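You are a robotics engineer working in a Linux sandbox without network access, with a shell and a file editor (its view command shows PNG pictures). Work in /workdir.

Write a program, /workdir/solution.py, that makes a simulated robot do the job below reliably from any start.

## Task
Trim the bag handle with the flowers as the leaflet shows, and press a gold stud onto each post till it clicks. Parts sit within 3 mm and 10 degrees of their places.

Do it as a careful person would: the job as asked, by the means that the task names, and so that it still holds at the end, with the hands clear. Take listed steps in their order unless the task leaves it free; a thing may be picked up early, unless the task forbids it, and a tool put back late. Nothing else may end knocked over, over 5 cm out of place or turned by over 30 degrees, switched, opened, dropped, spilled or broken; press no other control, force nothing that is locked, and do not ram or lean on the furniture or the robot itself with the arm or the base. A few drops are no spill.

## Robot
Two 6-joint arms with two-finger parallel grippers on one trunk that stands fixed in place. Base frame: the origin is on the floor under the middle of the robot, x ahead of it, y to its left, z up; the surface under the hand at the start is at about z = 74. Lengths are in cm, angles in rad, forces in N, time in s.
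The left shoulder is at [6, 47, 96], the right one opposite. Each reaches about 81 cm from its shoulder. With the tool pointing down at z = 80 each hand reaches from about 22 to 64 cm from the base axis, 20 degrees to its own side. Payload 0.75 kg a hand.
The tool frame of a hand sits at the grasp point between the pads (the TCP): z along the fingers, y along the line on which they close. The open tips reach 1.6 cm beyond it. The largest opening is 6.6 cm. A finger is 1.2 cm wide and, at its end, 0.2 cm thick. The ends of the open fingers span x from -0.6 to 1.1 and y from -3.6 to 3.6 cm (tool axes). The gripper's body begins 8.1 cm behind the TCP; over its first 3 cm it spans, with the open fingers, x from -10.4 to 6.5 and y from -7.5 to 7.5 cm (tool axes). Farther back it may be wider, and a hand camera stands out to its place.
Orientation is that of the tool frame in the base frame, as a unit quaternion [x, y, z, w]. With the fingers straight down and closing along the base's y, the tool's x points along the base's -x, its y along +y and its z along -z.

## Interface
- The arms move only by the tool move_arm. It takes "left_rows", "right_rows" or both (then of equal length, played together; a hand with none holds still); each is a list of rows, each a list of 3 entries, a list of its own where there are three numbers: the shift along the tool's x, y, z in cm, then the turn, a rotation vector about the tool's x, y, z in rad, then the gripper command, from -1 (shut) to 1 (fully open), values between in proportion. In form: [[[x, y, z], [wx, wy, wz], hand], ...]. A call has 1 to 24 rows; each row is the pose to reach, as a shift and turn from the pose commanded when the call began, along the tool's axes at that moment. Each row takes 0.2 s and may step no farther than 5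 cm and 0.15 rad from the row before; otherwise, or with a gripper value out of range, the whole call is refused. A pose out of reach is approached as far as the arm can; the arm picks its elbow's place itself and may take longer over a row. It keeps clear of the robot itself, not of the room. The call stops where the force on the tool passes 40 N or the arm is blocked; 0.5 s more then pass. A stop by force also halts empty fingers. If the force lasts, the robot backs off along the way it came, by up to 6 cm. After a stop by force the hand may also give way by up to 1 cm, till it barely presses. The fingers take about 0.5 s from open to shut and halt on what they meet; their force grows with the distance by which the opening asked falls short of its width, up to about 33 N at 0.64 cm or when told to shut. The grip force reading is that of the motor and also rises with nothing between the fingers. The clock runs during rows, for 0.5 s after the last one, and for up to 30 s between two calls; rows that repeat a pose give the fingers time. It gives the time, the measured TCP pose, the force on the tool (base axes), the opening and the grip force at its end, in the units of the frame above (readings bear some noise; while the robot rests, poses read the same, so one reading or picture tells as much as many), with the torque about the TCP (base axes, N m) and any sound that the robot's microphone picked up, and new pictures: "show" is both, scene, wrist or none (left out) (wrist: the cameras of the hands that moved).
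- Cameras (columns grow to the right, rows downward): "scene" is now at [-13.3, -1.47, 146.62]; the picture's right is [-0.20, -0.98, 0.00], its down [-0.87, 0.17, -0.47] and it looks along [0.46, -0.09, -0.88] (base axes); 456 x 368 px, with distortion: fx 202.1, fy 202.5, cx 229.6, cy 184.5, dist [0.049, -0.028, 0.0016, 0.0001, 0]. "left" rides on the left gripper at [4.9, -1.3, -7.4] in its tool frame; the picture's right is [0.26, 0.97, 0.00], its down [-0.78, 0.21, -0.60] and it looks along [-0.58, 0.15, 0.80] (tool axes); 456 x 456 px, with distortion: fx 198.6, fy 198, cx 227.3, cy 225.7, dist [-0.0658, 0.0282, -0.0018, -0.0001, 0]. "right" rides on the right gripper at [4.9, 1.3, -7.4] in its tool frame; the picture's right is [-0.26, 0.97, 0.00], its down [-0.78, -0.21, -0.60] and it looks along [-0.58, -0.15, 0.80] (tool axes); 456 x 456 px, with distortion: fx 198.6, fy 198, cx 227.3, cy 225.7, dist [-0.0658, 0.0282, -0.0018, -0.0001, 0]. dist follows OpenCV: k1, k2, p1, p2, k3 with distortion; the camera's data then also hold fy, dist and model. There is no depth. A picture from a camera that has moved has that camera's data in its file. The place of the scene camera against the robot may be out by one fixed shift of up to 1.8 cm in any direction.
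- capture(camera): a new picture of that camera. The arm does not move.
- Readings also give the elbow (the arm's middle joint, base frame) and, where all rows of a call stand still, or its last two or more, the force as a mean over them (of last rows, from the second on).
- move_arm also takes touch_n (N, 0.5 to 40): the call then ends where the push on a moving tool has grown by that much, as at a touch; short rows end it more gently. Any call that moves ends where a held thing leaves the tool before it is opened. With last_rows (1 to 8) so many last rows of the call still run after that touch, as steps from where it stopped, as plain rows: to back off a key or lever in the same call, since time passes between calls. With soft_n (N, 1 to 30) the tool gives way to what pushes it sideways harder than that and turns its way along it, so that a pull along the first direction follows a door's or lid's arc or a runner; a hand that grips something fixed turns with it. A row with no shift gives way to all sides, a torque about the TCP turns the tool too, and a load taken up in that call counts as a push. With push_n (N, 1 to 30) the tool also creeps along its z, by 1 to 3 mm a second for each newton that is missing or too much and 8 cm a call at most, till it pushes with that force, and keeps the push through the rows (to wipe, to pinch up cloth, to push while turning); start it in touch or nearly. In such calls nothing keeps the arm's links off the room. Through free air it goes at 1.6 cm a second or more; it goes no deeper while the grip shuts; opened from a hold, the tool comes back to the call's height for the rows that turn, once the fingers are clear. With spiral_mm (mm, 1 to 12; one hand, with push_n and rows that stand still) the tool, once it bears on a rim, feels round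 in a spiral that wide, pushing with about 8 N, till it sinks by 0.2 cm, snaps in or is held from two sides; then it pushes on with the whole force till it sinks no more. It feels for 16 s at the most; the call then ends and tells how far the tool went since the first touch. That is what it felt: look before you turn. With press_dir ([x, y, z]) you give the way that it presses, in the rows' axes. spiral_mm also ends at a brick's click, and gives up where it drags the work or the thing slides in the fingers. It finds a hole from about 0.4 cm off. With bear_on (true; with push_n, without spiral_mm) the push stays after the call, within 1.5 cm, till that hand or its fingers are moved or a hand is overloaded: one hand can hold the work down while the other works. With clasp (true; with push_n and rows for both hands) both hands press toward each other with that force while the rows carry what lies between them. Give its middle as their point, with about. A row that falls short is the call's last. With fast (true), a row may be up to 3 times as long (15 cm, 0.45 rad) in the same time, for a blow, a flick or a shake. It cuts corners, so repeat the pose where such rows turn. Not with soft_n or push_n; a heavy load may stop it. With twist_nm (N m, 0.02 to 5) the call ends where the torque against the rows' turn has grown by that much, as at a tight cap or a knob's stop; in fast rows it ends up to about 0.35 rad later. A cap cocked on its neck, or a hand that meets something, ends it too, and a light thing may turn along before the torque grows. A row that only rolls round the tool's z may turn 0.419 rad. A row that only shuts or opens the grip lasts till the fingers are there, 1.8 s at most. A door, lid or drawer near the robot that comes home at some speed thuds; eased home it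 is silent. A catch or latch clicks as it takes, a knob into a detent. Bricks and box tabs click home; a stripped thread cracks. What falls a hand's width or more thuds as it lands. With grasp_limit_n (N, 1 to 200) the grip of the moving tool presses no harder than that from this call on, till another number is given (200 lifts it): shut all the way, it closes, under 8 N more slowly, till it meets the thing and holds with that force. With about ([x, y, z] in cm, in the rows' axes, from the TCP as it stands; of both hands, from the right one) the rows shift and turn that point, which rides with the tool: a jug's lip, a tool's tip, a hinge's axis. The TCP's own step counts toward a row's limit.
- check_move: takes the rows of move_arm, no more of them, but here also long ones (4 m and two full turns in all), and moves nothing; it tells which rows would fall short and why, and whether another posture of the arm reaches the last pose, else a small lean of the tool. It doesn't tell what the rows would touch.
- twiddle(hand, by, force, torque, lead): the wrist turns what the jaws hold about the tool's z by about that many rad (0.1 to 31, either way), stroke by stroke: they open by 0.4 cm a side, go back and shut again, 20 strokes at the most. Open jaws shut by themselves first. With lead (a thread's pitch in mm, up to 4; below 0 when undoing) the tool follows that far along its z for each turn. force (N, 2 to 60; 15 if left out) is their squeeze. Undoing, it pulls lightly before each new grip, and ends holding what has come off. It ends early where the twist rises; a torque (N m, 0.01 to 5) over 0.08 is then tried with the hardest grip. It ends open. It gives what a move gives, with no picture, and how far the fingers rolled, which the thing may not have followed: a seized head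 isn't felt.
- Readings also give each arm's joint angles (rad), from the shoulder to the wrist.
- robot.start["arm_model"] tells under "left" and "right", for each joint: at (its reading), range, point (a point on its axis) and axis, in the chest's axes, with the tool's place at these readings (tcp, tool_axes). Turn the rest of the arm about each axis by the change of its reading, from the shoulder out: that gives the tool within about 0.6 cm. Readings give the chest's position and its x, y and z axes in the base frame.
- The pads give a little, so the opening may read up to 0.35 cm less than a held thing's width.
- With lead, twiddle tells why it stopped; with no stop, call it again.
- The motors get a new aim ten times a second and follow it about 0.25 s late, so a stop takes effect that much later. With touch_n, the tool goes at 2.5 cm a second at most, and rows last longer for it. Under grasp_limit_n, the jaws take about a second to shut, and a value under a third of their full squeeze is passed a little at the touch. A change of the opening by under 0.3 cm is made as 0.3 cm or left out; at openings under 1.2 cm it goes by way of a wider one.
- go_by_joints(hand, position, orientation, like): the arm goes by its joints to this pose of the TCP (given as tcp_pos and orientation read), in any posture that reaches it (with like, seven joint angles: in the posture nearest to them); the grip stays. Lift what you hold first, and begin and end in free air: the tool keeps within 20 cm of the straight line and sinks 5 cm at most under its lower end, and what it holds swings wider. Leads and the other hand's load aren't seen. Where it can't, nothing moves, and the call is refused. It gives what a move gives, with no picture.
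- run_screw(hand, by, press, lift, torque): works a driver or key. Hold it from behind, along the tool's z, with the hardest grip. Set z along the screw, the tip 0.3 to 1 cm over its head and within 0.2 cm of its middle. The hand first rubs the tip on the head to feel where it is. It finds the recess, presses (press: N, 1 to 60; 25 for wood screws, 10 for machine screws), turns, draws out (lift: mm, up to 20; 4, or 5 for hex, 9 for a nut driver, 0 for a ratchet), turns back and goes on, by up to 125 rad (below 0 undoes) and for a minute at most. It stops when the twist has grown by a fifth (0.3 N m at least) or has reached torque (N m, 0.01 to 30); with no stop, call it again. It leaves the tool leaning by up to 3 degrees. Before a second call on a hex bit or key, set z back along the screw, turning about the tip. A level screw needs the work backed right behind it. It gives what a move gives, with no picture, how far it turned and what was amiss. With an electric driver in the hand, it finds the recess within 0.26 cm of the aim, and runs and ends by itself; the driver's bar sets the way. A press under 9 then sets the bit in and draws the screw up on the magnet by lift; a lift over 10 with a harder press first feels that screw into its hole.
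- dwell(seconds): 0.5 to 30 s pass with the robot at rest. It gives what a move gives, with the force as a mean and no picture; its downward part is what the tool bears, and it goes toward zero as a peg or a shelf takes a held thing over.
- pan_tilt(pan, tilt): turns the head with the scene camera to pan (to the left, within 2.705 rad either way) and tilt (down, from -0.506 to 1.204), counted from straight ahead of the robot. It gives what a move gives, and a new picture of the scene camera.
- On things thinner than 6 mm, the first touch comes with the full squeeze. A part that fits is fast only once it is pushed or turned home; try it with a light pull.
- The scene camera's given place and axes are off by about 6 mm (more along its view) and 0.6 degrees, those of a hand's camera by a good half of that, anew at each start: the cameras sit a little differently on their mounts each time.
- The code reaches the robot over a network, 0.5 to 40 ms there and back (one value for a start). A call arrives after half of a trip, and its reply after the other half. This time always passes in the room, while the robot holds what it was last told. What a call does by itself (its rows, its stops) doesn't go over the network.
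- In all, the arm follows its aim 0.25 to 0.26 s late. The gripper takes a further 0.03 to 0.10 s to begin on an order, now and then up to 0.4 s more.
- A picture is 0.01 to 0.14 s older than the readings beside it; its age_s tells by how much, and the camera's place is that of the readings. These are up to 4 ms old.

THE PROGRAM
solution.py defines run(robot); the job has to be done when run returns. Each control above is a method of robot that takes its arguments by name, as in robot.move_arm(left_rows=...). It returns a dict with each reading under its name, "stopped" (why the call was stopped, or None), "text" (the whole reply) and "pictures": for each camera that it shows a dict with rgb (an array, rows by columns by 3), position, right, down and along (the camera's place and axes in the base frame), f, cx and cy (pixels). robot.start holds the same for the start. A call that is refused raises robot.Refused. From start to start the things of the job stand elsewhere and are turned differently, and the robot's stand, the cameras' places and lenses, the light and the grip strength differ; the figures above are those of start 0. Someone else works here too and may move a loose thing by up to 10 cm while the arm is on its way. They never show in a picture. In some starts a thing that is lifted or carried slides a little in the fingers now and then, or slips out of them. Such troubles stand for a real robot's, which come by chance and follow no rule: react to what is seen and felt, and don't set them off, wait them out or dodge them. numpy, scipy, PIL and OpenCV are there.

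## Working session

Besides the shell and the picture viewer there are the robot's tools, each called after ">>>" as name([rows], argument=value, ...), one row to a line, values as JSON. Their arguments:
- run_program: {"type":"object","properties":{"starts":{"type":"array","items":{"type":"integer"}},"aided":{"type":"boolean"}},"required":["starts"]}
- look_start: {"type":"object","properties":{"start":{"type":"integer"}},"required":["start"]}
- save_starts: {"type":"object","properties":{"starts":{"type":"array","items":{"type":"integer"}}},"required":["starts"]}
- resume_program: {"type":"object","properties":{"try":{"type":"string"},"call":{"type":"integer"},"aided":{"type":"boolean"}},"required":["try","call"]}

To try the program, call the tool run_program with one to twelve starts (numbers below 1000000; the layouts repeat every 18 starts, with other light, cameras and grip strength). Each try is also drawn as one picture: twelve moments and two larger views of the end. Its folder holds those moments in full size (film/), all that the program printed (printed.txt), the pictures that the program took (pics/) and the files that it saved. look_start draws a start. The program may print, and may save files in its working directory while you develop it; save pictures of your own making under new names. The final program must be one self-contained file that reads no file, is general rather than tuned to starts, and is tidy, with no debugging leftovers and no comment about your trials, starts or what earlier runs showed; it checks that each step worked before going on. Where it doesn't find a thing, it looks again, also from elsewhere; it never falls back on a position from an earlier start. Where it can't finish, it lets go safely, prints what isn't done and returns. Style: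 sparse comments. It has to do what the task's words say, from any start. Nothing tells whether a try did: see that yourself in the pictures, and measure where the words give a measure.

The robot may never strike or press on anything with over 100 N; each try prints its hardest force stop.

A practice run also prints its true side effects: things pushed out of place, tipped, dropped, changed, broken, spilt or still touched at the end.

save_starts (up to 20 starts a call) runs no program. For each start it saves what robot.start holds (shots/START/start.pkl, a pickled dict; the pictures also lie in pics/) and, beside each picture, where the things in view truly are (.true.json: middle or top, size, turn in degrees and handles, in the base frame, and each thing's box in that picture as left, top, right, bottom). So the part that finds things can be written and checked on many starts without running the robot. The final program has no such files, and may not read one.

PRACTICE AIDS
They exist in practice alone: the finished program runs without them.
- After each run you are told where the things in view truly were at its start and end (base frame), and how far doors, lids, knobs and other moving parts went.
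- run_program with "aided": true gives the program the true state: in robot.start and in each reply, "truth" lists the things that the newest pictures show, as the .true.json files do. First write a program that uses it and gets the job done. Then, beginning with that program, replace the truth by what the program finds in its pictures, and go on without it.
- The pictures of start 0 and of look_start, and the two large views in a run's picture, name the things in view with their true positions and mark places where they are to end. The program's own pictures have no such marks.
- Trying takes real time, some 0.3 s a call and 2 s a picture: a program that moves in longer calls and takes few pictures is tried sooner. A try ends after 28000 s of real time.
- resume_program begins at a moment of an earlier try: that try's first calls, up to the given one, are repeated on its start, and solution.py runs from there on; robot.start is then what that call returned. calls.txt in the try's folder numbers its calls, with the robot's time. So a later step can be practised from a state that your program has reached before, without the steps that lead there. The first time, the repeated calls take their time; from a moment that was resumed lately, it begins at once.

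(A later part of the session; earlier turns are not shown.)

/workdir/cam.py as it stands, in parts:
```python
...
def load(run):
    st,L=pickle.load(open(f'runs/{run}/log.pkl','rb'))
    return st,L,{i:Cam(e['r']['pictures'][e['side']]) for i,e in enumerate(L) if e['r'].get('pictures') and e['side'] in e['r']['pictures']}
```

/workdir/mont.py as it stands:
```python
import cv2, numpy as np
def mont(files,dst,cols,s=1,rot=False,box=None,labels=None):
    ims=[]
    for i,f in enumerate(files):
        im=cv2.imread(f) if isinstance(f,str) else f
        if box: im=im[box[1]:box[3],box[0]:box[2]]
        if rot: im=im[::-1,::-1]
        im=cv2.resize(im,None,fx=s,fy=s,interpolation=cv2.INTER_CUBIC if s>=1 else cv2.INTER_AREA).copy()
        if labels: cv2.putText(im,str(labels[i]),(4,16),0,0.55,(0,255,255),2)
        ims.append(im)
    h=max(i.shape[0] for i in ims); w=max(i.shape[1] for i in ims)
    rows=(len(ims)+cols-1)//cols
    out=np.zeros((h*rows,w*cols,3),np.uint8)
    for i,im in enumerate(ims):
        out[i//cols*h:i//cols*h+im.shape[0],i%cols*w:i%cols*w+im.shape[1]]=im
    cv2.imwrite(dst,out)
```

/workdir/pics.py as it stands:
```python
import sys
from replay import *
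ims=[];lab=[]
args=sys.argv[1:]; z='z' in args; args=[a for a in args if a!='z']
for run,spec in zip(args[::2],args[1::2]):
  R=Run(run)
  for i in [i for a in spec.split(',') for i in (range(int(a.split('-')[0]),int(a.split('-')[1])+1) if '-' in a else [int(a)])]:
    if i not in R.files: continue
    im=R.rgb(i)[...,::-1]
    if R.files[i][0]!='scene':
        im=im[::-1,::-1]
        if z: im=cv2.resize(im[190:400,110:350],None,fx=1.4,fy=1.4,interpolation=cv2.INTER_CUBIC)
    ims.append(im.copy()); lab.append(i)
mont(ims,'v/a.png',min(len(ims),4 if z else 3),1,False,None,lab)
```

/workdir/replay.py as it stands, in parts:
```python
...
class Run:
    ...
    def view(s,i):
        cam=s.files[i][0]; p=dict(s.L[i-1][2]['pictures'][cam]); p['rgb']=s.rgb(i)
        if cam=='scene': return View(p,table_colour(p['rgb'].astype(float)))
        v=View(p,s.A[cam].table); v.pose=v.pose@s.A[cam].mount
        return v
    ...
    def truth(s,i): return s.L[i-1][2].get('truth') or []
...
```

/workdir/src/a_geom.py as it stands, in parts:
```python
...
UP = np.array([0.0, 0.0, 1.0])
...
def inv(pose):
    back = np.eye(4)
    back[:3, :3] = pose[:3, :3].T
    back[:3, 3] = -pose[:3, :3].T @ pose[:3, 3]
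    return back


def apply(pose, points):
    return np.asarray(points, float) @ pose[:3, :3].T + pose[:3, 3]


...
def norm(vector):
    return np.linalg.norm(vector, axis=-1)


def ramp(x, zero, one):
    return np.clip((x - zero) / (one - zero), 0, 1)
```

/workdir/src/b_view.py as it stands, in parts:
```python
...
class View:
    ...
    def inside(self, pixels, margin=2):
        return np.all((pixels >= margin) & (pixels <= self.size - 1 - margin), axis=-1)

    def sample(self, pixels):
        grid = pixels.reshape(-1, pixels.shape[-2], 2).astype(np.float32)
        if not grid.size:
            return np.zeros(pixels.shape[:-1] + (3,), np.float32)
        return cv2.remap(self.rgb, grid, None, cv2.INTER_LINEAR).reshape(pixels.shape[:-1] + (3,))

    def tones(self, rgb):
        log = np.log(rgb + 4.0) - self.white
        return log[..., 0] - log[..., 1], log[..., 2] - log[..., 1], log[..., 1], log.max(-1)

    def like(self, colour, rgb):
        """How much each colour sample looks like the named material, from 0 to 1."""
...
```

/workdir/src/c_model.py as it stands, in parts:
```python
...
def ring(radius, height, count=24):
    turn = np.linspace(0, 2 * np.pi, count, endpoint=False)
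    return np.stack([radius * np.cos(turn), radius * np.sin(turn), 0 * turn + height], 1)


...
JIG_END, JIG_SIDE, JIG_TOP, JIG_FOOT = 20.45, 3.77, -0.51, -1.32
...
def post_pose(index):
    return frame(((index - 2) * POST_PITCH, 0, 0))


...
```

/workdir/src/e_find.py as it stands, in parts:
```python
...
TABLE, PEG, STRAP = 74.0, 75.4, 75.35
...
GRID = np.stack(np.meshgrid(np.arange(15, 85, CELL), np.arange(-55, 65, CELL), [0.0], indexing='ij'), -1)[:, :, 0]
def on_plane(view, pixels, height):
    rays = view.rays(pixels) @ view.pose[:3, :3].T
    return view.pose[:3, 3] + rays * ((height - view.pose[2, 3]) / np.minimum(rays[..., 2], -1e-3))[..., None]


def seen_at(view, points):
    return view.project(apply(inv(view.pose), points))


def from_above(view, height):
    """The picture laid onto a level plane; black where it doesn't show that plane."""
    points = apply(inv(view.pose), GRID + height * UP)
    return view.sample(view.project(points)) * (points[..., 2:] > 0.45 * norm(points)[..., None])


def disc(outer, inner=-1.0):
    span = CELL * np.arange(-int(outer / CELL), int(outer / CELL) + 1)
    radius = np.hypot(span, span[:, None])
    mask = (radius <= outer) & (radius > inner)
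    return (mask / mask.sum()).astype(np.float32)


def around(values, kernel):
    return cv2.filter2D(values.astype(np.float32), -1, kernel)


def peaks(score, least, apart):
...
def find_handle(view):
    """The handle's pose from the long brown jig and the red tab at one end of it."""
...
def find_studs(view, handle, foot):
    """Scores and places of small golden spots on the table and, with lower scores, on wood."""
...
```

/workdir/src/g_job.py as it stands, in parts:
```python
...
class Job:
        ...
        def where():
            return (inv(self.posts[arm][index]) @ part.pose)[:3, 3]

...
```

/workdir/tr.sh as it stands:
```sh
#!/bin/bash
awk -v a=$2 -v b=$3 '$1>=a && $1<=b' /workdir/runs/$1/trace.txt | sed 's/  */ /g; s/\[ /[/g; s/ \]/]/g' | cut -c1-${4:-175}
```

```bash
cd /workdir; cat lib.py | head -40; cat > t_surv.py <<'E'
from replay import *
import sys
for run in sys.argv[1:]:
    try: R=Run(run)
    except Exception as e: print(run,'x',e); continue
    i=[k for k,f in R.files.items() if f[0]=='scene'][0]
    v=R.view(i); h=find_handle(v)
    T=R.truth(i)+R.st.get('truth',[])
    S=np.unique(np.round([t['centre'][:2] for t in T if t['name']=='press stud'],0),axis=0)
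    f=find_studs(v,h,TABLE)
    print(run,len(S),' '.join('%.2f%s'%(s,'' if len(S) and norm(S-p[:2]).min()<3 else '?(%d,%d)'%tuple(p[:2])) for s,p in f[:9]))
E
python3 t_surv.py 013_start10 013_start12 013_start14 013_start16 013_start2 013_start7 016_start8 019_start0 019_start3 019_start4 019_start9 021_start1 021_start13 021_start5 022_start6 023_start0
```

```text
import glob, pickle, json
for _f in sorted(glob.glob('/workdir/src/*.py')): exec(compile(open(_f).read(),_f,'exec'))
from mont import mont
np.set_printoptions(precision=3,suppress=True,linewidth=170)
def draw(view,pts,s=5,pad=14,cols=None):
    pts=[np.atleast_2d(p) for p in pts]; a=np.vstack(pts); a=a[view.inside(a)]
    lo=np.maximum(a.min(0)-pad,0).astype(int); hi=np.minimum(a.max(0)+pad,view.size-1).astype(int)
    im=cv2.resize(np.clip(view.rgb[lo[1]:hi[1],lo[0]:hi[0],::-1]*1.2,0,255).astype(np.uint8),None,fx=s,fy=s,interpolation=cv2.INTER_CUBIC)
    for P,c in zip(pts,cols or [(0,255,0),(0,0,255),(255,255,0),(255,0,255)]):
        for p in P: cv2.circle(im,tuple(((p-lo+.5)*s*16-8).astype(int)),20,c,-1,cv2.LINE_AA,4)
    return im[::-1,::-1].copy()
013_start10 x not enough values to unpack (expected 3, got 2)
013_start12 x not enough values to unpack (expected 3, got 2)
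013_start14 x not enough values to unpack (expected 3, got 2)
013_start16 x not enough values to unpack (expected 3, got 2)
013_start2 x not enough values to unpack (expected 3, got 2)
013_start7 x not enough values to unpack (expected 3, got 2)
016_start8 x [Errno 2] No such file or directory: '/workdir/runs/016_start8/log.pkl'
019_start0 5 0.41 0.38 0.32 0.30 0.27?(56,-3) 0.27 0.22?(49,-48) 0.22?(51,-50) 0.20?(79,18)
019_start3 5 0.73 0.72 0.58 0.51 0.49 0.31?(58,31) 0.29?(75,8) 0.27?(84,23) 0.26?(59,2)
019_start4 5 0.32 0.32 0.30?(56,-28) 0.26 0.25 0.24 0.24?(49,-33) 0.23?(73,-42) 0.22?(40,10)
019_start9 5 0.66 0.58 0.48 0.40 0.37 0.26?(65,26) 0.26?(58,-12) 0.26?(62,12) 0.25?(63,1)
021_start1 5 0.69?(36,-8) 0.62?(22,4) 0.55?(31,-5) 0.52 0.45?(23,-11) 0.35?(64,-14) 0.34?(42,-55) 0.30?(67,0) 0.28?(49,11)
021_start13 5 0.78 0.45 0.44 0.44 0.34?(68,3) 0.28 0.28?(49,0) 0.28?(76,32) 0.27?(67,17)
021_start5 5 0.60 0.46 0.35 0.34?(43,-55) 0.32 0.31?(37,-55) 0.24?(50,-3) 0.23?(52,-23) 0.21?(76,18)
022_start6 5 0.57 0.35 0.34 0.30 0.30?(49,-3) 0.28 0.24?(45,22) 0.23?(64,6) 0.22?(52,22)
023_start0 5 0.49 0.36 0.33 0.30 0.29?(56,7) 0.28?(56,-9) 0.24?(48,-20) 0.22?(56,2) 0.22?(49,-48)
```

```bash
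cd /workdir; cat t_yaw.py; python3 t_yaw.py 023_start0 | cut -c1-220 | tail -30; ./tr.sh 023_start0 400 430 170 | cut -c1-170 | head -60
```

```text
import sys,pickle,numpy as np
for run in sys.argv[1:]:
    st,L,F=pickle.load(open(f'runs/{run}/log.pkl','rb'))
    print(run)
    seen={}
    h=None
    for i,(n,kw,r) in enumerate(L):
        for t in r.get('truth') or []:
            if 'flower' not in t['name']: continue
            c=t['centre']
            key=(t['name'][0],round(c[0]/2),round(c[1]/2.8))
            per=60 if t['name'][0]=='l' else 72
            y=(t['yaw']+90+per/2)%per-per/2
            if t['foot_top_z'][0]>75.9 or t['foot_top_z'][0]<75.2: continue
            k=[k for k in seen if k[0]==key[0] and abs(k[1]-c[0])<.5 and abs(k[2]-c[1])<.5]
            k=k[0] if k else (key[0],c[0],c[1])
            s=seen.setdefault(k,[])
            if not s or abs(s[-1][1]-y)>1.5: s.append((i+1,y))
    for k,s in seen.items():
        if s[0][0]>15 and (len(s)>1 or abs(s[0][1])>3): print('  ',k,' '.join('%d:%+d'%x for x in s))
023_start0
   ('l', 31.0, 23.5) 103:+15
   ('l', 54.4, -9.0) 126:+0 250:-2 251:+2
   ('s', 54.5, -9.1) 250:-1 251:+3
   ('s', 53.1, 8.1) 285:-32 381:-30
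400 part STUD gold sh 0.85 [60.7 33.06 73.89] d [-0.07 -0.01 0.07 0. -0. -0.] T(60.6 32.9 74.0 y-60 t0)
401 part STUD gold sh 0.90 [60.72 33.07 73.86] d [0.01 0.01 -0.03 0. -0. 0.] T(60.6 32.9 74.0 y-60 t0)
403 part STUD gold sh 0.65 [60.59 33.33 78.01] d [0.02 0.01 0.06 0. -0.06 0.] T(60.5 33.1 78.1 y-60 t0)
403 opening 1.33
403 THREAD 2
405 DROP
405 SNAG dropped
405 RECOVER
407 TAKE a gold stud 2
407 SEARCH a gold stud
408 fallen [50.6 22.6 74.5] STUD 0.23 t0 y0 z74.6 | STUD_LYING 0.43 t0 y-89 z74.6 | STUD_OVER 0.23 t0 y0 z74.6 | T(57.8 21.1 75.0 y-82 t0)
408 fallen [56.8 15.6 74.5] STUD 0.23 t0 y0 z74.5 | STUD_LYING 0.36 t0 y-89 z74.4 | STUD_OVER 0.21 t0 y0 z74.4 | T(54.6 13.2 76.1 y13 t0)
408 fallen [50.2 20.8 74.5] STUD 0.12 t0 y0 z74.5 | STUD_LYING 0.25 t0 y0 z74.7 | STUD_OVER 0.16 t0 y0 z74.6 | T(57.8 21.1 75.0 y-82 t0)
408 fallen [50.2 17.8 74.5] STUD 0.02 t0 y0 z74.6 | STUD_LYING 0.21 t0 y0 z74.6 | STUD_OVER 0.10 t0 y0 z74.5 | T(54.6 13.2 76.1 y13 t0)
411 fallen [50.6 22.6 74.5] STUD 0.23 t0 y0 z74.6 | STUD_LYING 0.44 t0 y0 z74.7 | STUD_OVER 0.23 t0 y0 z74.6 | T(57.8 21.1 75.0 y-82 t0)
411 fallen [56.6 15.6 74.5] STUD 0.26 t0 y0 z74.7 | STUD_LYING 0.33 t0 y89 z74.5 | STUD_OVER 0.26 t0 y0 z74.6 | T(54.6 13.2 76.1 y13 t0)
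411 fallen [50.2 18.6 74.5] STUD 0.16 t0 y0 z74.5 | STUD_LYING 0.27 t0 y-90 z74.6 | STUD_OVER 0.16 t0 y0 z74.7 | T(54.6 13.2 76.1 y13 t0)
411 fallen [50.2 16.8 74.5] STUD 0.10 t0 y0 z74.6 | STUD_LYING 0.19 t0 y0 z74.7 | STUD_OVER 0.10 t0 y0 z74.6 | T(54.6 13.2 76.1 y13 t0)
412 fallen [50.6 22.6 74.5] STUD 0.33 t0 y0 z74.7 | STUD_LYING 0.47 t0 y-89 z74.7 | STUD_OVER 0.33 t0 y0 z74.7 | T(57.8 21.1 75.0 y-82 t0)
412 fallen [50.2 20.8 74.5] STUD 0.37 t0 y0 z74.9 | STUD_LYING 0.42 t0 y157 z74.9 | STUD_OVER 0.36 t0 y0 z74.8 | T(57.8 21.1 75.0 y-82 t0)
412 fallen [51.2 14. 74.5] STUD 0.18 t0 y0 z74.6 | STUD_LYING 0.24 t0 y-112 z74.7 | STUD_OVER 0.17 t0 y0 z74.5 | T(54.6 13.2 76.1 y13 t0)
412 fallen [56.8 16. 74.5] STUD 0.43 t0 y0 z74.4 | STUD_LYING 0.39 t0 y67 z74.4 | STUD_OVER 0.36 t0 y0 z74.2 | T(54.6 13.2 76.1 y13 t0)
413 fallen [50.2 5.2 74.5] STUD 0.13 t0 y0 z74.2 | STUD_LYING 0.29 t0 y0 z74.9 | STUD_OVER 0.18 t0 y0 z74.8 | T(54.6 7.6 76.1 y18 t0)
413 fallen [50.2 8.6 74.5] STUD 0.15 t0 y0 z74.4 | STUD_LYING 0.27 t0 y90 z74.7 | STUD_OVER 0.13 t0 y0 z74.8 | T(54.6 7.6 76.1 y18 t0)
413 fallen [50.4 -2.6 74.5] STUD 0.17 t0 y0 z75.1 | STUD_LYING 0.23 t0 y-90 z74.8 | STUD_OVER 0.15 t0 y0 z74.9 | T(54.6 7.6 76.1 y18 t0)
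413 fallen [56.8 -5.4 74.5] STUD 0.24 t0 y0 z74.4 | STUD_LYING 0.34 t0 y89 z74.4 | STUD_OVER 0.14 t0 y0 z74.3 | T(54.6 7.6 76.1 y18 t0)
414 fallen [56.8 23.4 74.5] STUD 0.29 t0 y0 z75.0 | STUD_LYING 0.36 t0 y0 z74.7 | STUD_OVER 0.29 t0 y0 z74.9 | T(57.8 21.1 75.0 y-82 t0)
414 fallen [50.8 23. 74.5] STUD 0.27 t0 y0 z74.7 | STUD_LYING 0.45 t0 y0 z74.7 | STUD_OVER 0.25 t0 y0 z74.6 | T(57.8 21.1 75.0 y-82 t0)
414 fallen [55. 23.4 74.5] STUD 0.20 t0 y0 z74.8 | STUD_LYING 0.53 t0 y-179 z74.3 | STUD_OVER 0.17 t0 y0 z74.5 | T(57.8 21.1 75.0 y-82 t0)
415 fallen [55.8 23.4 74.34] STUD 0.11 t0 y0 z74.8 | STUD_LYING 0.39 t0 y179 z75.1 | STUD_OVER 0.27 t0 y0 z75.2 | T(57.8 21.1 75.0 y-82 t0)
419 fallen [51.2 13.8 74.5] STUD 0.13 t0 y0 z74.6 | STUD_LYING 0.24 t0 y0 z74.5 | STUD_OVER 0.16 t0 y0 z74.7 | T(54.6 13.2 76.1 y13 t0)
419 fallen [56.2 -0.4 74.5] STUD 0.32 t0 y0 z74.5 | STUD_LYING 0.47 t0 y157 z74.8 | STUD_OVER 0.32 t0 y0 z74.3 | T(54.6 7.6 76.1 y18 t0)
419 fallen [52.4 22.4 74.5] STUD 0.13 t0 y0 z74.5 | STUD_LYING 0.39 t0 y0 z74.8 | STUD_OVER 0.14 t0 y0 z74.3 | T(57.8 21.1 75.0 y-82 t0)
419 fallen [50.4 -3.2 74.5] STUD 0.03 t0 y0 z74.6 | STUD_LYING 0.21 t0 y90 z74.7 | STUD_OVER 0.17 t0 y0 z74.6 | T(54.6 7.6 76.1 y18 t0)
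420 fallen [50. 23.2 74.5] STUD 0.32 t0 y0 z74.7 | STUD_LYING 0.46 t0 y0 z74.7 | STUD_OVER 0.32 t0 y0 z74.6 | T(57.8 21.1 75.0 y-82 t0)
420 fallen [55.6 23.4 74.5] STUD 0.22 t0 y0 z75.0 | STUD_LYING 0.45 t0 y112 z74.9 | STUD_OVER 0.28 t0 y0 z74.6 | T(57.8 21.1 75.0 y-82 t0)
420 fallen [43. 19.4 74.5] STUD 0.12 t0 y0 z74.8 | STUD_LYING 0.20 t0 y-112 z74.6 | STUD_OVER 0.12 t0 y0 z74.7 | T(54.6 13.2 76.1 y13 t0)
420 fallen [53.2 23.6 74.5] STUD 0.24 t0 y0 z74.9 | STUD_LYING 0.38 t0 y-179 z74.6 | STUD_OVER 0.26 t0 y0 z74.7 | T(57.8 21.1 75.0 y-82 t0)
422 fallen [50.2 10.8 74.5] STUD 0.17 t0 y0 z75.1 | STUD_LYING 0.26 t0 y89 z74.8 | STUD_OVER 0.18 t0 y0 z74.9 | T(54.6 13.2 76.1 y13 t0)
422 fallen [50.2 12.8 74.5] STUD 0.17 t0 y0 z75.0 | STUD_LYING 0.27 t0 y89 z75.1 | STUD_OVER 0.16 t0 y0 z74.9 | T(54.6 13.2 76.1 y13 t0)
422 fallen [53.8 4.4 74.5] STUD 0.33 t0 y0 z74.4 | STUD_LYING 0.38 t0 y-157 z74.2 | STUD_OVER 0.28 t0 y0 z74.6 | T(54.6 7.6 76.1 y18 t0)
422 fallen [56.2 13.6 74.5] STUD 0.22 t0 y0 z74.6 | STUD_LYING 0.33 t0 y90 z75.4 | STUD_OVER 0.37 t0 y0 z75.3 | T(54.6 13.2 76.1 y13 t0)
425 fallen [34.2 -0.4 74.5] STUD 0.79 t0 y0 z74.1 | STUD_LYING 0.76 t0 y-67 z73.9 | STUD_OVER 0.76 t0 y0 z73.9 | T(34.9 -2.8 74.0 y52 t0)
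426 fallen [34.6 -1.8 74.09] STUD 0.90 t0 y0 z73.7 | STUD_LYING 0.79 t0 y-23 z73.6 | STUD_OVER 0.82 t0 y0 z73.4 | T(34.9 -2.8 74.0 y52 t0)
428 fallen [34.4 -2. 73.67] STUD 0.87 t0 y0 z73.5 | STUD_LYING 0.88 t0 y90 z73.3 | STUD_OVER 0.80 t0 y0 z73.2 | T(34.9 -2.8 74.0 y52 t0)
428 found STUD [34.4 -2.35 73.45] y0
428 choose left tilt 0.50 strain 0.54 [54.37 2.59 75.82]
430 part STUD gold sh 1.00 [35.47 -2.17 73.57] d [0.27 -0.17 0.11 0. -0. 0.] T(34.9 -2.8 74.0 y52 t0)
430 choose left tilt 0.50 strain 0.53 [54.37 2.59 75.82]
```

View /workdir/runs/023_start0/film.png

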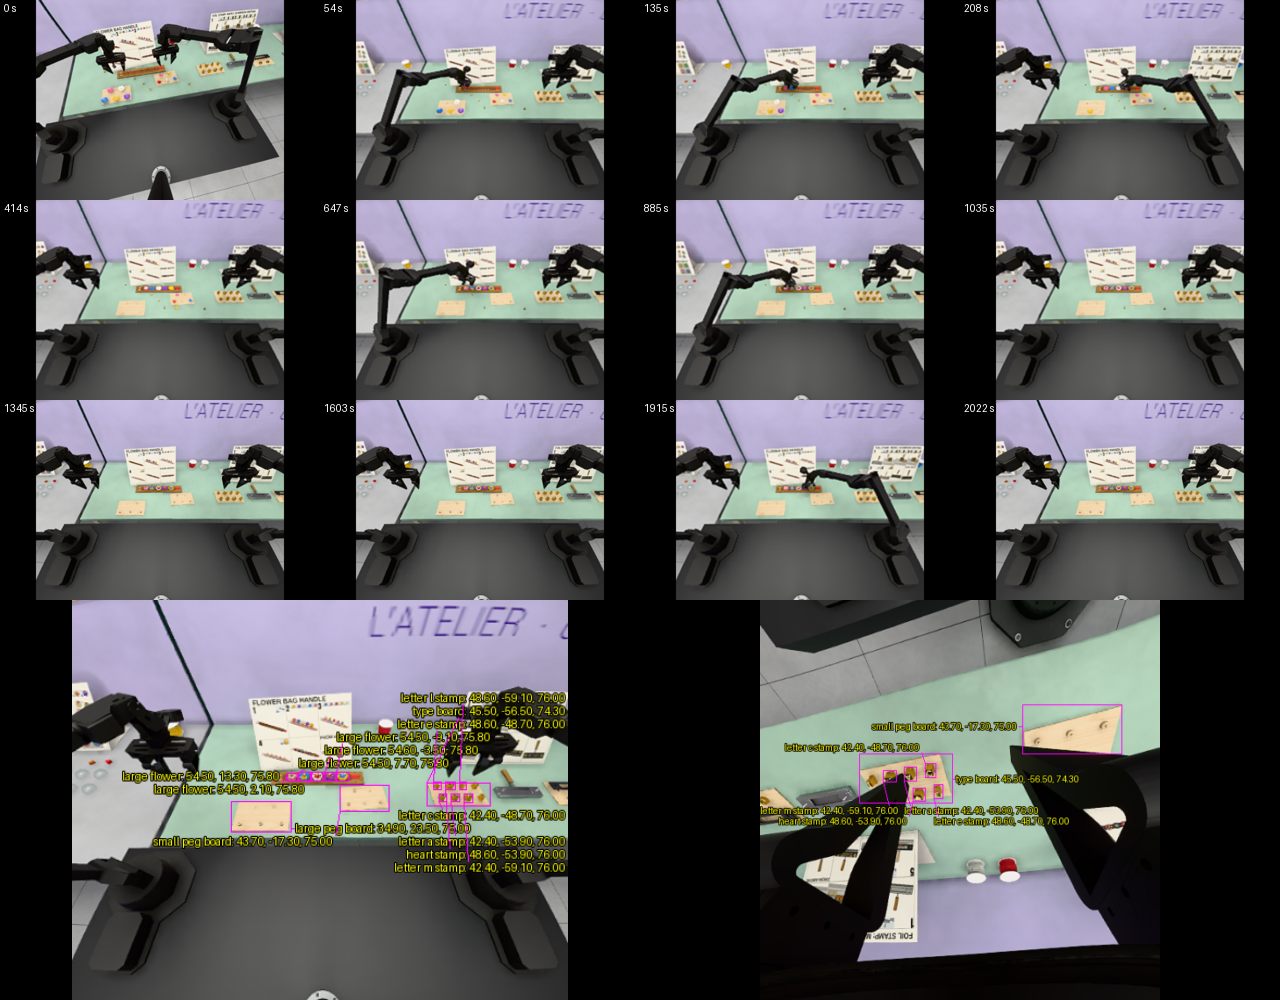

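```bash
cd /workdir; python3 pics.py 023_start0 284,286,288,408,411,414; ./tr.sh 023_start1 262 279 170 | cut -c1-170 | grep -v hndl | head -40
```

```text
262 part SMALL yellow sh 0.69 [49.45 2.89 78.05] d [0.05 0.01 0.05 -0.32 -0.05 0.01] T(49.3 2.9 78.0 y54 t1)
263 part SMALL yellow sh 0.70 [49.35 2.84 77.49] d [-0.02 0.05 0.01 0.18 0.18 -0.56] T(49.3 2.8 77.4 y54 t2)
264 part SMALL yellow sh 0.61 [49.43 2.86 76.36] d [0.01 -0.01 0.04 -0.26 -0.17 -0.15] T(49.4 2.8 76.2 y54 t1)
265 part SMALL yellow sh 0.63 [49.44 2.87 76.33] d [0. -0.01 0.02 -0.27 0.25 0.16] T(49.4 2.8 76.2 y54 t1)
267 part SMALL yellow sh 0.99 [49.51 2.76 75.86] d [0.07 0.13 -0.01 0.32 0.55 -0.04] T(49.6 2.7 75.7 y54 t0)
267 is_on_post True -0.4
267 MOUNT the small red flower 2
267 TAKE the small red flower 2
267 choose right tilt 0.20 strain 0.66 [49.41 -2.25 76.22]
270 part SMALL red sh 0.97 [34.32 -21.44 74.83] d [0.04 -0.27 -0.47 0.38 0.52 2.91] T(34.6 -22.5 75.4 y-94 t0)
270 part SMALL pink sh 0.87 [40.85 -25.38 74.7] d [0.31 -0.37 -0.43 1.83 -0.3 0.19] T(41.0 -26.2 75.4 y-43 t0)
270 choose right tilt 0.20 strain 0.68 [49.41 -2.25 76.22]
271 part SMALL red sh 0.98 [34.33 -21.81 75.12] d [0.14 -0.33 0.31 0.23 0.13 -0.1] T(34.6 -22.5 75.4 y-94 t0)
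272 part SMALL red sh 0.98 [34.31 -21.93 75.18] d [0.03 -0.11 0.06 0.57 0.16 -0.04] T(34.6 -22.5 75.4 y-94 t0)
273 part SMALL red sh 0.97 [34.34 -21.98 75.33] d [0.05 -0.03 0.15 0.5 0.04 0.25] T(34.6 -22.5 75.4 y-94 t0)
274 part SMALL red sh 0.98 [34.36 -22.02 75.33] d [0.04 -0.03 0.01 -0.09 -0.01 0.08] T(34.6 -22.5 75.4 y-94 t0)
276 part SMALL red sh 0.84 [34.04 -22.15 78.02] d [-0.18 -0.01 0.11 -3.21 -7.75 -5.8] T(34.3 -22.6 77.6 y-101 t10)
276 opening 3.0
276 THREAD 2
276 SNAG a pose is out of reach
276 RECOVER
277 THREAD 2
277 SNAG a pose is out of reach
277 RECOVER
277 THREAD 2
277 SNAG a pose is out of reach
277 RECOVER
277 THREAD 2
277 SNAG a pose is out of reach
277 RECOVER
277 THREAD 2
277 SNAG a pose is out of reach
277 RECOVER
277 THREAD 2
277 SNAG a pose is out of reach
277 RECOVER
277 THREAD 2
277 SNAG a pose is out of reach
277 RECOVER
277 THREAD 2
```

View /workdir/v/a.png

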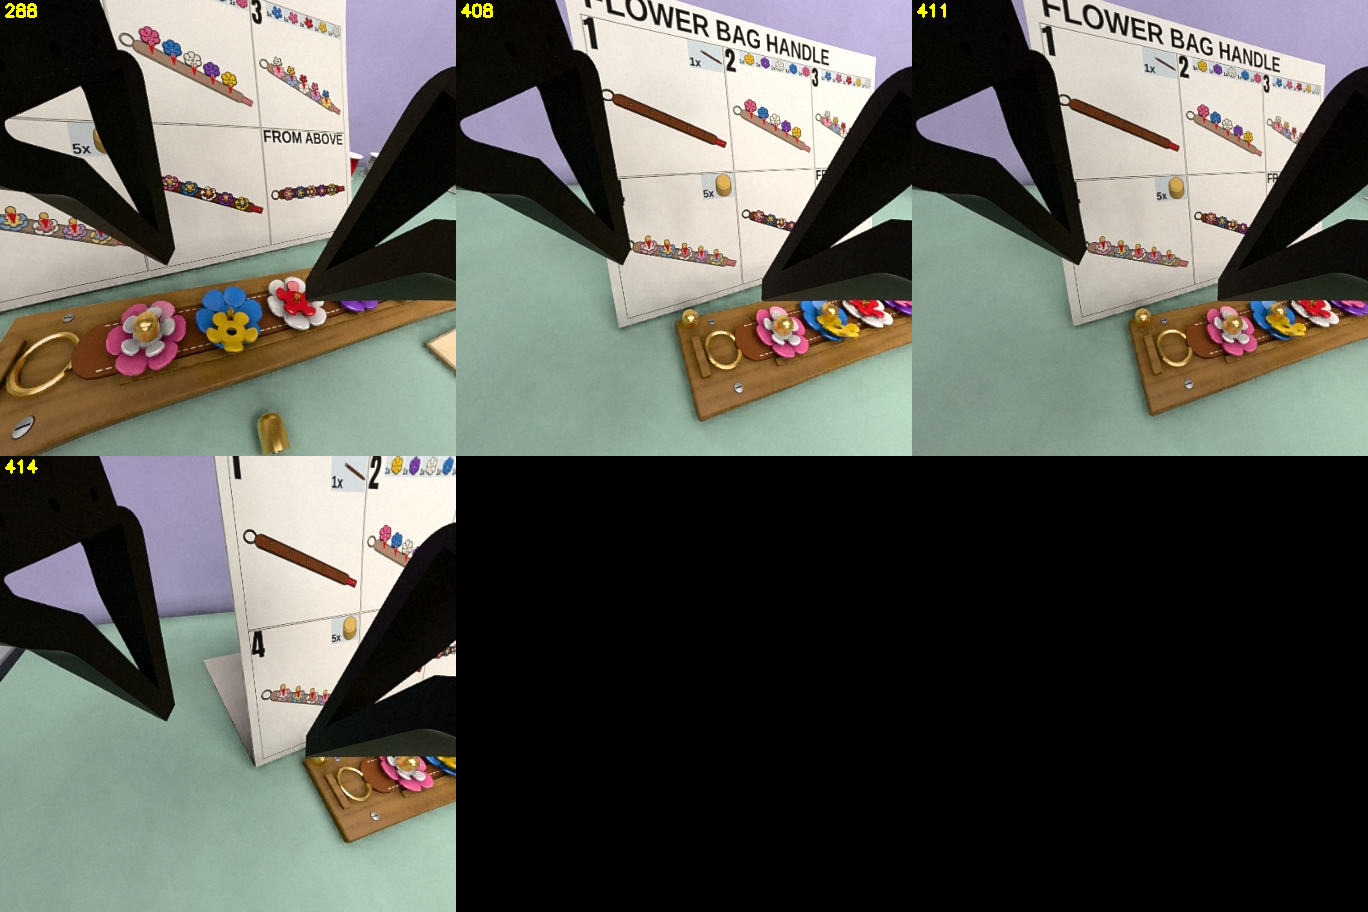

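```bash
cd /workdir; cat > t_studset.py <<'E'
from replay import *
import sys
D=[]
for run in sorted(r.split('/')[-1] for r in glob.glob('runs/02[0-3]*')+glob.glob('runs/019*')):
    try: R=Run(run)
    except Exception as e: continue
    H=[f for f in R.F if f[1]=='handle']
    if not H: continue
    n={}
    for i,(cam,f) in R.files.items():
        if cam=='scene': continue
        p=R.L[i-1][2]['pictures'][cam]
        if R.L[i-1][2][cam+'_opening']<6.4: continue
        for t in R.truth(i):
            if t['name']!='press stud': continue
            c=np.array(t['centre']); z=t['foot_top_z'][0]
            if z>75.9 or not 11<norm(c-p['position'])<28: continue
            k=(round(c[0]),round(c[1]),z>74.3)
            if n.get(k,0)>=(12 if z>74.3 else 1): continue
            v=R.view(i); px=seen_at(v,c)
            if not v.inside(px,15) or v.like('black',v.sample((px+ring(6,0,8)[:,:2])[None])).mean()>.2: continue
            n[k]=n.get(k,0)+1
            h=H[-1][4]@inv(post_pose(H[-1][3][1]))
            D.append((run,i,c,z,t['tilt'],h))
print(len(D),[(d[0],d[1],round(d[3],1),int(d[4])) for d in D if d[3]>74.3])
pickle.dump(D,open('studset.pkl','wb'))
E
python3 t_studset.py | cut -c1-2500
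```

```text
157 [('022_start1', 267, 75.0, 133), ('022_start6', 266, 74.6, 0), ('023_start0', 408, 75.0, 0), ('023_start0', 411, 75.0, 0), ('023_start0', 412, 75.0, 0), ('023_start0', 413, 75.0, 0), ('023_start0', 415, 75.0, 0), ('023_start0', 417, 75.0, 0), ('023_start0', 419, 75.0, 0), ('023_start0', 461, 75.0, 0), ('023_start0', 605, 75.0, 0), ('023_start0', 627, 75.0, 0), ('023_start0', 657, 75.0, 0), ('023_start0', 681, 75.0, 0)]
```

```bash
cd /workdir; cat > t_st1.py <<'E'
from replay import *
D=pickle.load(open('studset.pkl','rb'))
RS={}
ims=[];lab=[]
sel=[d for d in D if d[3]>74.3][:6]+[d for d in D if d[3]<74.3][::25]
for run,i,c,z,t,h in sel:
    R=RS.setdefault(run,None) or Run(run); RS[run]=R
    v=R.view(i); px=seen_at(v,c).astype(int)
    im=np.pad(v.rgb,((40,40),(40,40),(0,0)))[px[1]:px[1]+80,px[0]:px[0]+80][::-1,::-1]
    r,b,g,l=v.tones(im)
    row=np.vstack([im[...,::-1]]+[np.repeat(np.clip(x,0,255)[...,None],3,2) for x in (128+r*200,255+b*180,200+l*110)])
    ims.append(cv2.resize(row.astype(np.uint8),None,fx=1.5,fy=1.5)); lab.append(i)
cv2.imwrite('v/a.png',np.hstack(ims))
E
python3 t_st1.py
```

```text
(no output)
```

View /workdir/v/a.png

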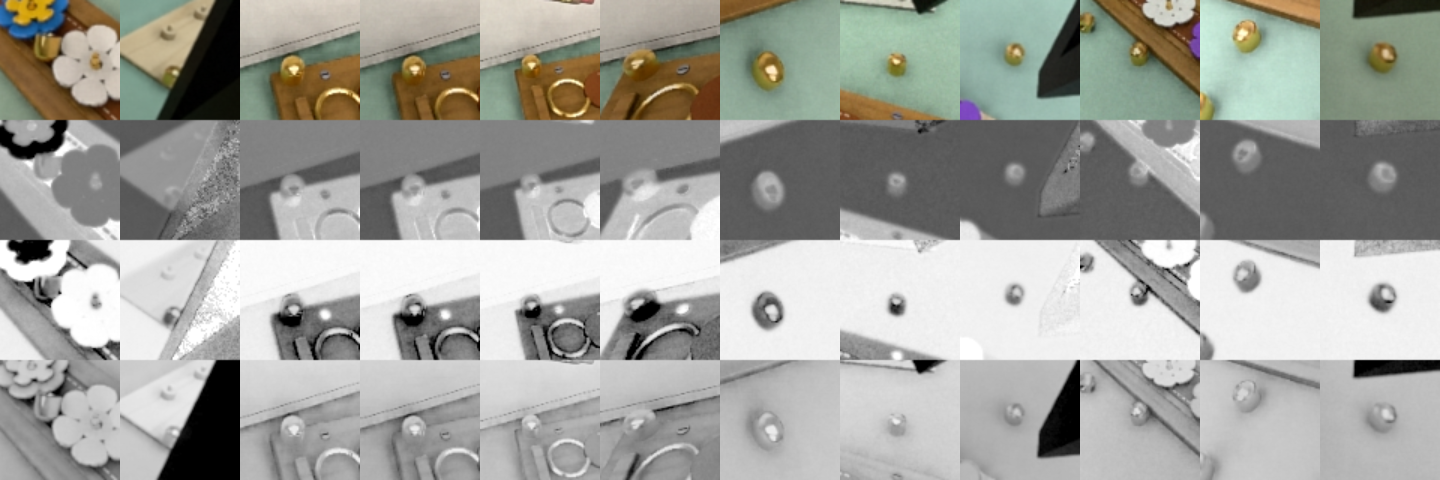

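```bash
cd /workdir; cat > t_st2.py <<'E'
from replay import *
D=pickle.load(open('studset.pkl','rb'))
RS={}
def smooth(values,size=21):
    return cv2.medianBlur(np.clip(100*values+200,0,255).astype(np.uint8),size)/100-2
def find_glints(view, handle, foot):
    rgb = from_above(view, foot + 0.7)
    red, blue, _, light = view.tones(rgb)
    jig = apply(inv(handle), GRID)
    on_jig = (abs(jig[..., 0]) < JIG_END + 1) & (abs(jig[..., 1]) < JIG_SIDE + 1)
    golden = ramp(red, 0.8, 0.6) * ramp(light, -1.8, -1.3)
    wood = on_jig & (golden > 0.5) & (blue < -0.3) & (red>.1)
    ground = np.where(on_jig, np.median(blue[wood]) if wood.any() else 0, smooth(blue))
    deeper = golden * ramp(ground - blue, 0.1, 0.35)
    glint = ramp(light - smooth(light, 9), 0.1, 0.4) * ramp(blue, 0.05, -0.15)
    score = (around(deeper, disc(0.7)) - around(deeper, disc(1.9, 1.2))) * ramp(around(glint, disc(0.7)), 0, 0.1)
    return [(s, p + foot * UP) for s, p in peaks(score, 0.05, 1.7)]
out=[]
for run,i,c,z,t,h in D:
    R=RS.setdefault(run,None) or Run(run); RS[run]=R
    v=R.view(i); res=[]
    for fn in (find_studs,find_glints):
        f=fn(v,h,74.5)
        tp=on_plane(v,seen_at(v,c),75.2)
        k=[j for j,(s,p) in enumerate(f) if norm((p-tp)[:2])<2.2]
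        res.append((k[0],round(f[k[0]][0],2),len(f)) if k else None)
    if z>74.3: print(run,i,res,[('%.2f'%s,np.round(apply(inv(h),p)[:2]).tolist()) for s,p in f[:5]])
    else: out.append(res)
for m in (0,1): print(np.bincount([12 if r[m] is None else r[m][0] for r in out]))
E
python3 t_st2.py | cut -c1-260
```

```text
022_start1 267 [(6, 0.24, 12), (7, 0.43, 12)] [('0.64', [8.0, 20.0]), ('0.58', [11.0, 3.0]), ('0.55', [-7.0, 1.0]), ('0.50', [-22.0, -0.0]), ('0.49', [9.0, -1.0])]
022_start6 266 [None, None] [('0.90', [-5.0, -19.0]), ('0.82', [-3.0, 21.0]), ('0.80', [10.0, -18.0]), ('0.78', [-3.0, -11.0]), ('0.77', [-7.0, 26.0])]
023_start0 408 [(7, 0.25, 12), (1, 0.63, 12)] [('0.82', [-6.0, -1.0]), ('0.63', [-20.0, 1.0]), ('0.58', [-4.0, -2.0]), ('0.52', [-1.0, 17.0]), ('0.48', [-20.0, 12.0])]
023_start0 411 [(8, 0.23, 12), (1, 0.6, 12)] [('0.83', [-6.0, -1.0]), ('0.60', [-20.0, 1.0]), ('0.59', [-4.0, -2.0]), ('0.51', [-2.0, 17.0]), ('0.45', [-20.0, 12.0])]
023_start0 412 [None, (3, 0.64, 12)] [('0.78', [1.0, 13.0]), ('0.77', [8.0, 1.0]), ('0.67', [2.0, 15.0]), ('0.64', [-20.0, 1.0]), ('0.60', [-3.0, 18.0])]
023_start0 413 [None, (2, 0.7, 12)] [('0.85', [-9.0, 19.0]), ('0.73', [-6.0, 18.0]), ('0.70', [-20.0, 2.0]), ('0.70', [-7.0, -1.0]), ('0.67', [8.0, 18.0])]
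023_start0 415 [None, (6, 0.41, 12)] [('0.70', [-13.0, 21.0]), ('0.67', [-4.0, -1.0]), ('0.64', [-11.0, 11.0]), ('0.60', [-2.0, -0.0]), ('0.47', [17.0, 20.0])]
023_start0 417 [(6, 0.27, 12), (1, 0.73, 12)] [('0.80', [10.0, 31.0]), ('0.73', [-20.0, 4.0]), ('0.62', [-23.0, 29.0]), ('0.59', [-14.0, 14.0]), ('0.54', [-14.0, 18.0])]
023_start0 419 [None, (4, 0.67, 12)] [('0.79', [-6.0, 18.0]), ('0.69', [8.0, 0.0]), ('0.69', [-1.0, 13.0]), ('0.67', [9.0, -2.0]), ('0.67', [-20.0, 2.0])]
023_start0 461 [None, (3, 0.67, 12)] [('0.75', [-6.0, 17.0]), ('0.73', [9.0, 1.0]), ('0.69', [0.0, 14.0]), ('0.67', [-20.0, 2.0]), ('0.65', [9.0, -2.0])]
023_start0 605 [None, (4, 0.69, 12)] [('0.82', [-9.0, 19.0]), ('0.72', [-6.0, 18.0]), ('0.71', [10.0, -2.0]), ('0.70', [14.0, 17.0]), ('0.69', [-20.0, 2.0])]
023_start0 627 [None, (2, 0.69, 12)] [('0.75', [-6.0, 18.0]), ('0.74', [-9.0, 19.0]), ('0.69', [-20.0, 2.0]), ('0.68', [-7.0, -1.0]), ('0.66', [9.0, 18.0])]
023_start0 657 [None, (1, 0.69, 12)] [('0.88', [-9.0, 20.0]), ('0.69', [-20.0, 2.0]), ('0.68', [-6.0, 18.0]), ('0.66', [8.0, 18.0]), ('0.63', [-1.0, 14.0])]
023_start0 681 [None, (2, 0.67, 12)] [('0.77', [-6.0, 17.0]), ('0.70', [8.0, 1.0]), ('0.67', [-20.0, 2.0]), ('0.66', [10.0, -2.0]), ('0.65', [-4.0, 16.0])]
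[84 38 13  7  0  0  0  0  1]
[79 32 14  5  2  1  1  1  0  0  2  0  6]
```

```bash
cd /workdir; cat runs/023_start13/printed.txt; ./tr.sh 023_start13 440 468 190 | grep -v hndl; grep -h "fallen" runs/02[23]*/trace.txt | grep STUD | grep -E "t1[0-9][0-9]\)" | cut -c1-170 | head
```

```text
17 DROP large [48.88 23.87 78.94]
17 snag dropped 
20 is_on_post False the large pink flower
22 found LARGE T(45.3 23.4 74.0 y-11 t19)
69 DROP large [47.2  16.76 78.59]
69 snag dropped 
73 found LARGE T(41.1 16.7 74.0 y-15 t0)
134 snag the small white flower is not in the fingers 
142 found SMALL T(35.8 -11.7 75.4 y-81 t0)
215 snag the left arm was stopped : the held thing left the tool; th
222 found SMALL T(42.9 -7.3 75.4 y-43 t0)
232 DROP small [47.46  3.34 78.28]
232 snag dropped 
237 found SMALL T(43.0 2.8 74.0 y-108 t0)
285 DROP stud [36.33 44.49 77.89]
285 snag dropped 
292 found STUD_LYING T(36.3 48.6 73.7 y-167 t90)
314 found STUD T(30.7 4.5 74.0 y84 t0)
345 DROP stud [49.23 18.29 78.25]
345 snag dropped 
348 is_on_post False a gold stud
352 found STUD T(43.7 17.6 74.0 y-155 t0)
385 DROP stud [49.39 12.82 78.26]
385 snag dropped 
394 is_pressed False 2
403 snag a gold stud has moved 
431 found STUD T(43.0 2.2 74.0 y-107 t0)
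443 DROP stud [49.7   7.5  78.25]
443 snag dropped 
446 is_on_post False a gold stud
451 found STUD_OVER T(44.8 10.1 74.0 y-101 t0)
465 snag the left arm was stopped : the force on the tool passed its
475 found STUD T(44.7 9.9 74.0 y-106 t0)
501 snag a gold stud has moved 
509 found STUD T(25.9 -4.8 74.0 y-147 t0)
533 is_pressed False 4
542 is_pressed False 4
556 straighten small 1 -7
END 0 -2 -2 -6 0 | -1 0 0 -7 0 | 0.8 0.8 0.8 0.8 0.8
seated 15 calls 568 cpu 170
440 part STUD gold sh 0.52 [43.46 3.32 77.85] d [0.02 0.04 0.16 -0. 0.12 0.] T(43.1 2.4 78.0 y-107 t0)
440 opening 1.39
440 THREAD 3
441 part STUD gold sh 0.60 [49.49 7.61 78.74] d [0.04 -0.02 -0.04 0.01 -0.22 0.] T(49.2 6.8 78.8 y-106 t2)
443 DROP
443 SNAG dropped
443 RECOVER
446 part STUD gold sh 0.15 [49.51 7.41 76.11] d [-0.03 0.01 0. -0. -0. -0.] T(49.5 11.9 76.1 y123 t0)
446 is_on_post False 0.0
446 TAKE a gold stud 3
446 SEARCH a gold stud
448 fallen [44.4 9.8 74.5] STUD 0.60 t0 y0 z74.5 | STUD_LYING 0.62 t0 y89 z74.3 | STUD_OVER 0.60 t0 y0 z74.3 | T(44.8 10.1 74.0 y-101 t0)
449 fallen [43.2 10.4 74.46] STUD 0.30 t0 y0 z74.1 | STUD_LYING 0.52 t0 y-157 z74.3 | STUD_OVER 0.63 t0 y0 z74.2 | T(44.8 10.1 74.0 y-101 t0)
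451 fallen [44.2 8.8 74.17] STUD 0.60 t0 y0 z74.1 | STUD_LYING 0.51 t0 y0 z74.5 | STUD_OVER 0.60 t0 y0 z73.9 | T(44.8 10.1 74.0 y-101 t0)
451 found STUD_OVER [44.57 10.01 73.91] y0
451 choose left tilt 0.80 strain 1.11 flip [30.6 5.4 74.]
455 part STUD_OVER gold sh 0.67 [45.24 11.88 73.91] d [0.64 0.28 -0. 0. 0. 0.] T(44.8 10.1 74.0 y-101 t0)
455 choose left tilt -0.50 strain 1.14 flip [30.6 5.4 74.]
457 part STUD_OVER gold sh 0.79 [45.58 11.17 73.42] d [0.35 -0.71 -0.48 -0. 0. 0.] T(44.8 10.1 74.0 y-101 t0)
458 part STUD_OVER gold sh 0.81 [45.72 11.11 73.48] d [0.13 -0.06 0.05 -0. 0. 0.] T(44.8 10.1 74.0 y-101 t0)
459 part STUD_OVER gold sh 0.85 [45.75 11.07 73.6] d [0.03 -0.05 0.12 -0. 0. 0.] T(44.8 10.1 74.0 y-101 t0)
460 part STUD_OVER gold sh 0.81 [45.77 11.05 73.59] d [0.02 -0.01 -0.01 -0. -0. 0.] T(44.8 10.1 74.0 y-101 t0)
461 part STUD_OVER gold sh 0.73 [45.78 11.07 73.61] d [0.01 0.01 0.02 -0. 0. 0.] T(44.8 10.1 74.0 y-101 t0)
462 part STUD_OVER gold sh 0.79 [45.77 11.04 73.62] d [-0.02 -0.03 0.01 0. -0. 0.] T(44.8 10.1 74.0 y-101 t0)
463 part STUD_OVER gold sh 0.83 [45.77 11.06 73.6] d [0. 0.02 -0.02 -0. 0. 0.] T(44.8 10.1 74.0 y-101 t0)
464 !! move_arm stopped in row 1 (left hand): the force on the tool passed its limit at 52 N (the readings are from after the stop); the commanded pose is now the measured one []
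465 SNAG the left arm was stopped
465 RECOVER
467 TAKE a gold stud 3
467 SEARCH a gold stud
```

```bash
cd /workdir; cat runs/023_start10/printed.txt; python3 - <<'E'
import pickle,numpy as np
st,L,F=pickle.load(open('runs/023_start10/log.pkl','rb'))
import re
d=[int(l.split()[0]) for l in open('runs/023_start10/printed.txt') if 'DROP' in l][-1]
for i in range(d-3,d+8):
    n,kw,r=L[i]
    print(i+1,n,r.get('time'),[ (np.round(r[s+'_tcp_pos'],1).tolist(),r[s+'_opening']) for s in ('left','right')],[l for l in r['text'].split('\n') if 'heard' in l],[(t['centre'],t['tilt']) for t in r.get('truth') or [] if t['name']=='large flower' and t['centre'][0]<45])
E
```

```text
17 DROP large [58.21  9.39 78.95]
17 snag dropped 
20 is_on_post False the large pink flower
22 found LARGE T(53.1 9.1 74.0 y-116 t0)
49 DROP large [35.84  8.09 78.25]
49 snag dropped 
54 found LARGE T(35.5 8.3 74.0 y-99 t0)
93 DROP large [37.5   8.69 78.02]
93 snag dropped 
98 found LARGE T(37.5 9.0 73.6 y-46 t10)
148 DROP large [35.11  1.46 78.18]
148 snag dropped 
Stopped: the large yellow flower was not found. Not done: the large yellow flower, the small white flower, the small yellow flower, the small red flower, the small pink flower, the small blue flower, 5 studs.
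END 0 0 1 0 ? | ? ? ? ? ? | ? ? ? ? ?
seated 4 calls 181 cpu 30
146 move_arm 319.1 [([39.2, 21.0, 79.6], 4.55), ([30.0, -38.1, 104.0], 6.6)] [] [([39.0, 21.6, 78.3], 1)]
147 move_arm 321.7 [([35.4, 0.8, 80.0], 4.55), ([30.0, -38.1, 104.0], 6.6)] [] [([35.1, 1.4, 78.7], 1)]
148 move_arm 324.0 [([35.4, 1.0, 80.0], 5.75), ([30.0, -38.1, 104.0], 6.6)] ['heard: thud'] [([31.9, -6.5, 2.0], 60)]
149 move_arm 325.3 [([35.3, 1.0, 80.0], 6.6), ([30.0, -38.1, 104.0], 6.6)] [] [([29.5, -7.5, 0.4], 0)]
150 move_arm 326.9 [([35.2, 1.1, 81.0], 6.6), ([30.0, -38.1, 104.0], 6.6)] [] [([29.5, -7.5, 0.4], 0)]
151 move_arm 328.2 [([35.2, 1.1, 81.2], 6.6), ([30.0, -38.1, 104.0], 6.6)] [] [([29.5, -7.5, 0.4], 0)]
152 move_arm 333.0 [([29.9, 37.9, 103.7], 6.6), ([30.0, -38.1, 104.0], 6.6)] [] [([29.5, -7.5, 0.4], 0)]
153 move_arm 337.3 [([29.9, 37.9, 103.8], 6.6), ([32.9, -2.1, 87.8], 6.6)] [] [([29.5, -7.5, 0.4], 0)]
154 move_arm 341.8 [([30.0, 37.9, 103.9], 6.6), ([30.0, -38.0, 103.9], 6.6)] [] [([29.5, -7.5, 0.4], 0)]
155 pan_tilt 342.8 [([30.0, 37.9, 103.9], 6.6), ([30.0, -38.0, 104.0], 6.6)] [] [([29.5, -7.5, 0.4], 0)]
156 move_arm 346.4 [([30.0, 37.9, 103.9], 6.6), ([46.9, -23.3, 88.6], 6.6)] [] [([29.5, -7.5, 0.4], 0)]
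```

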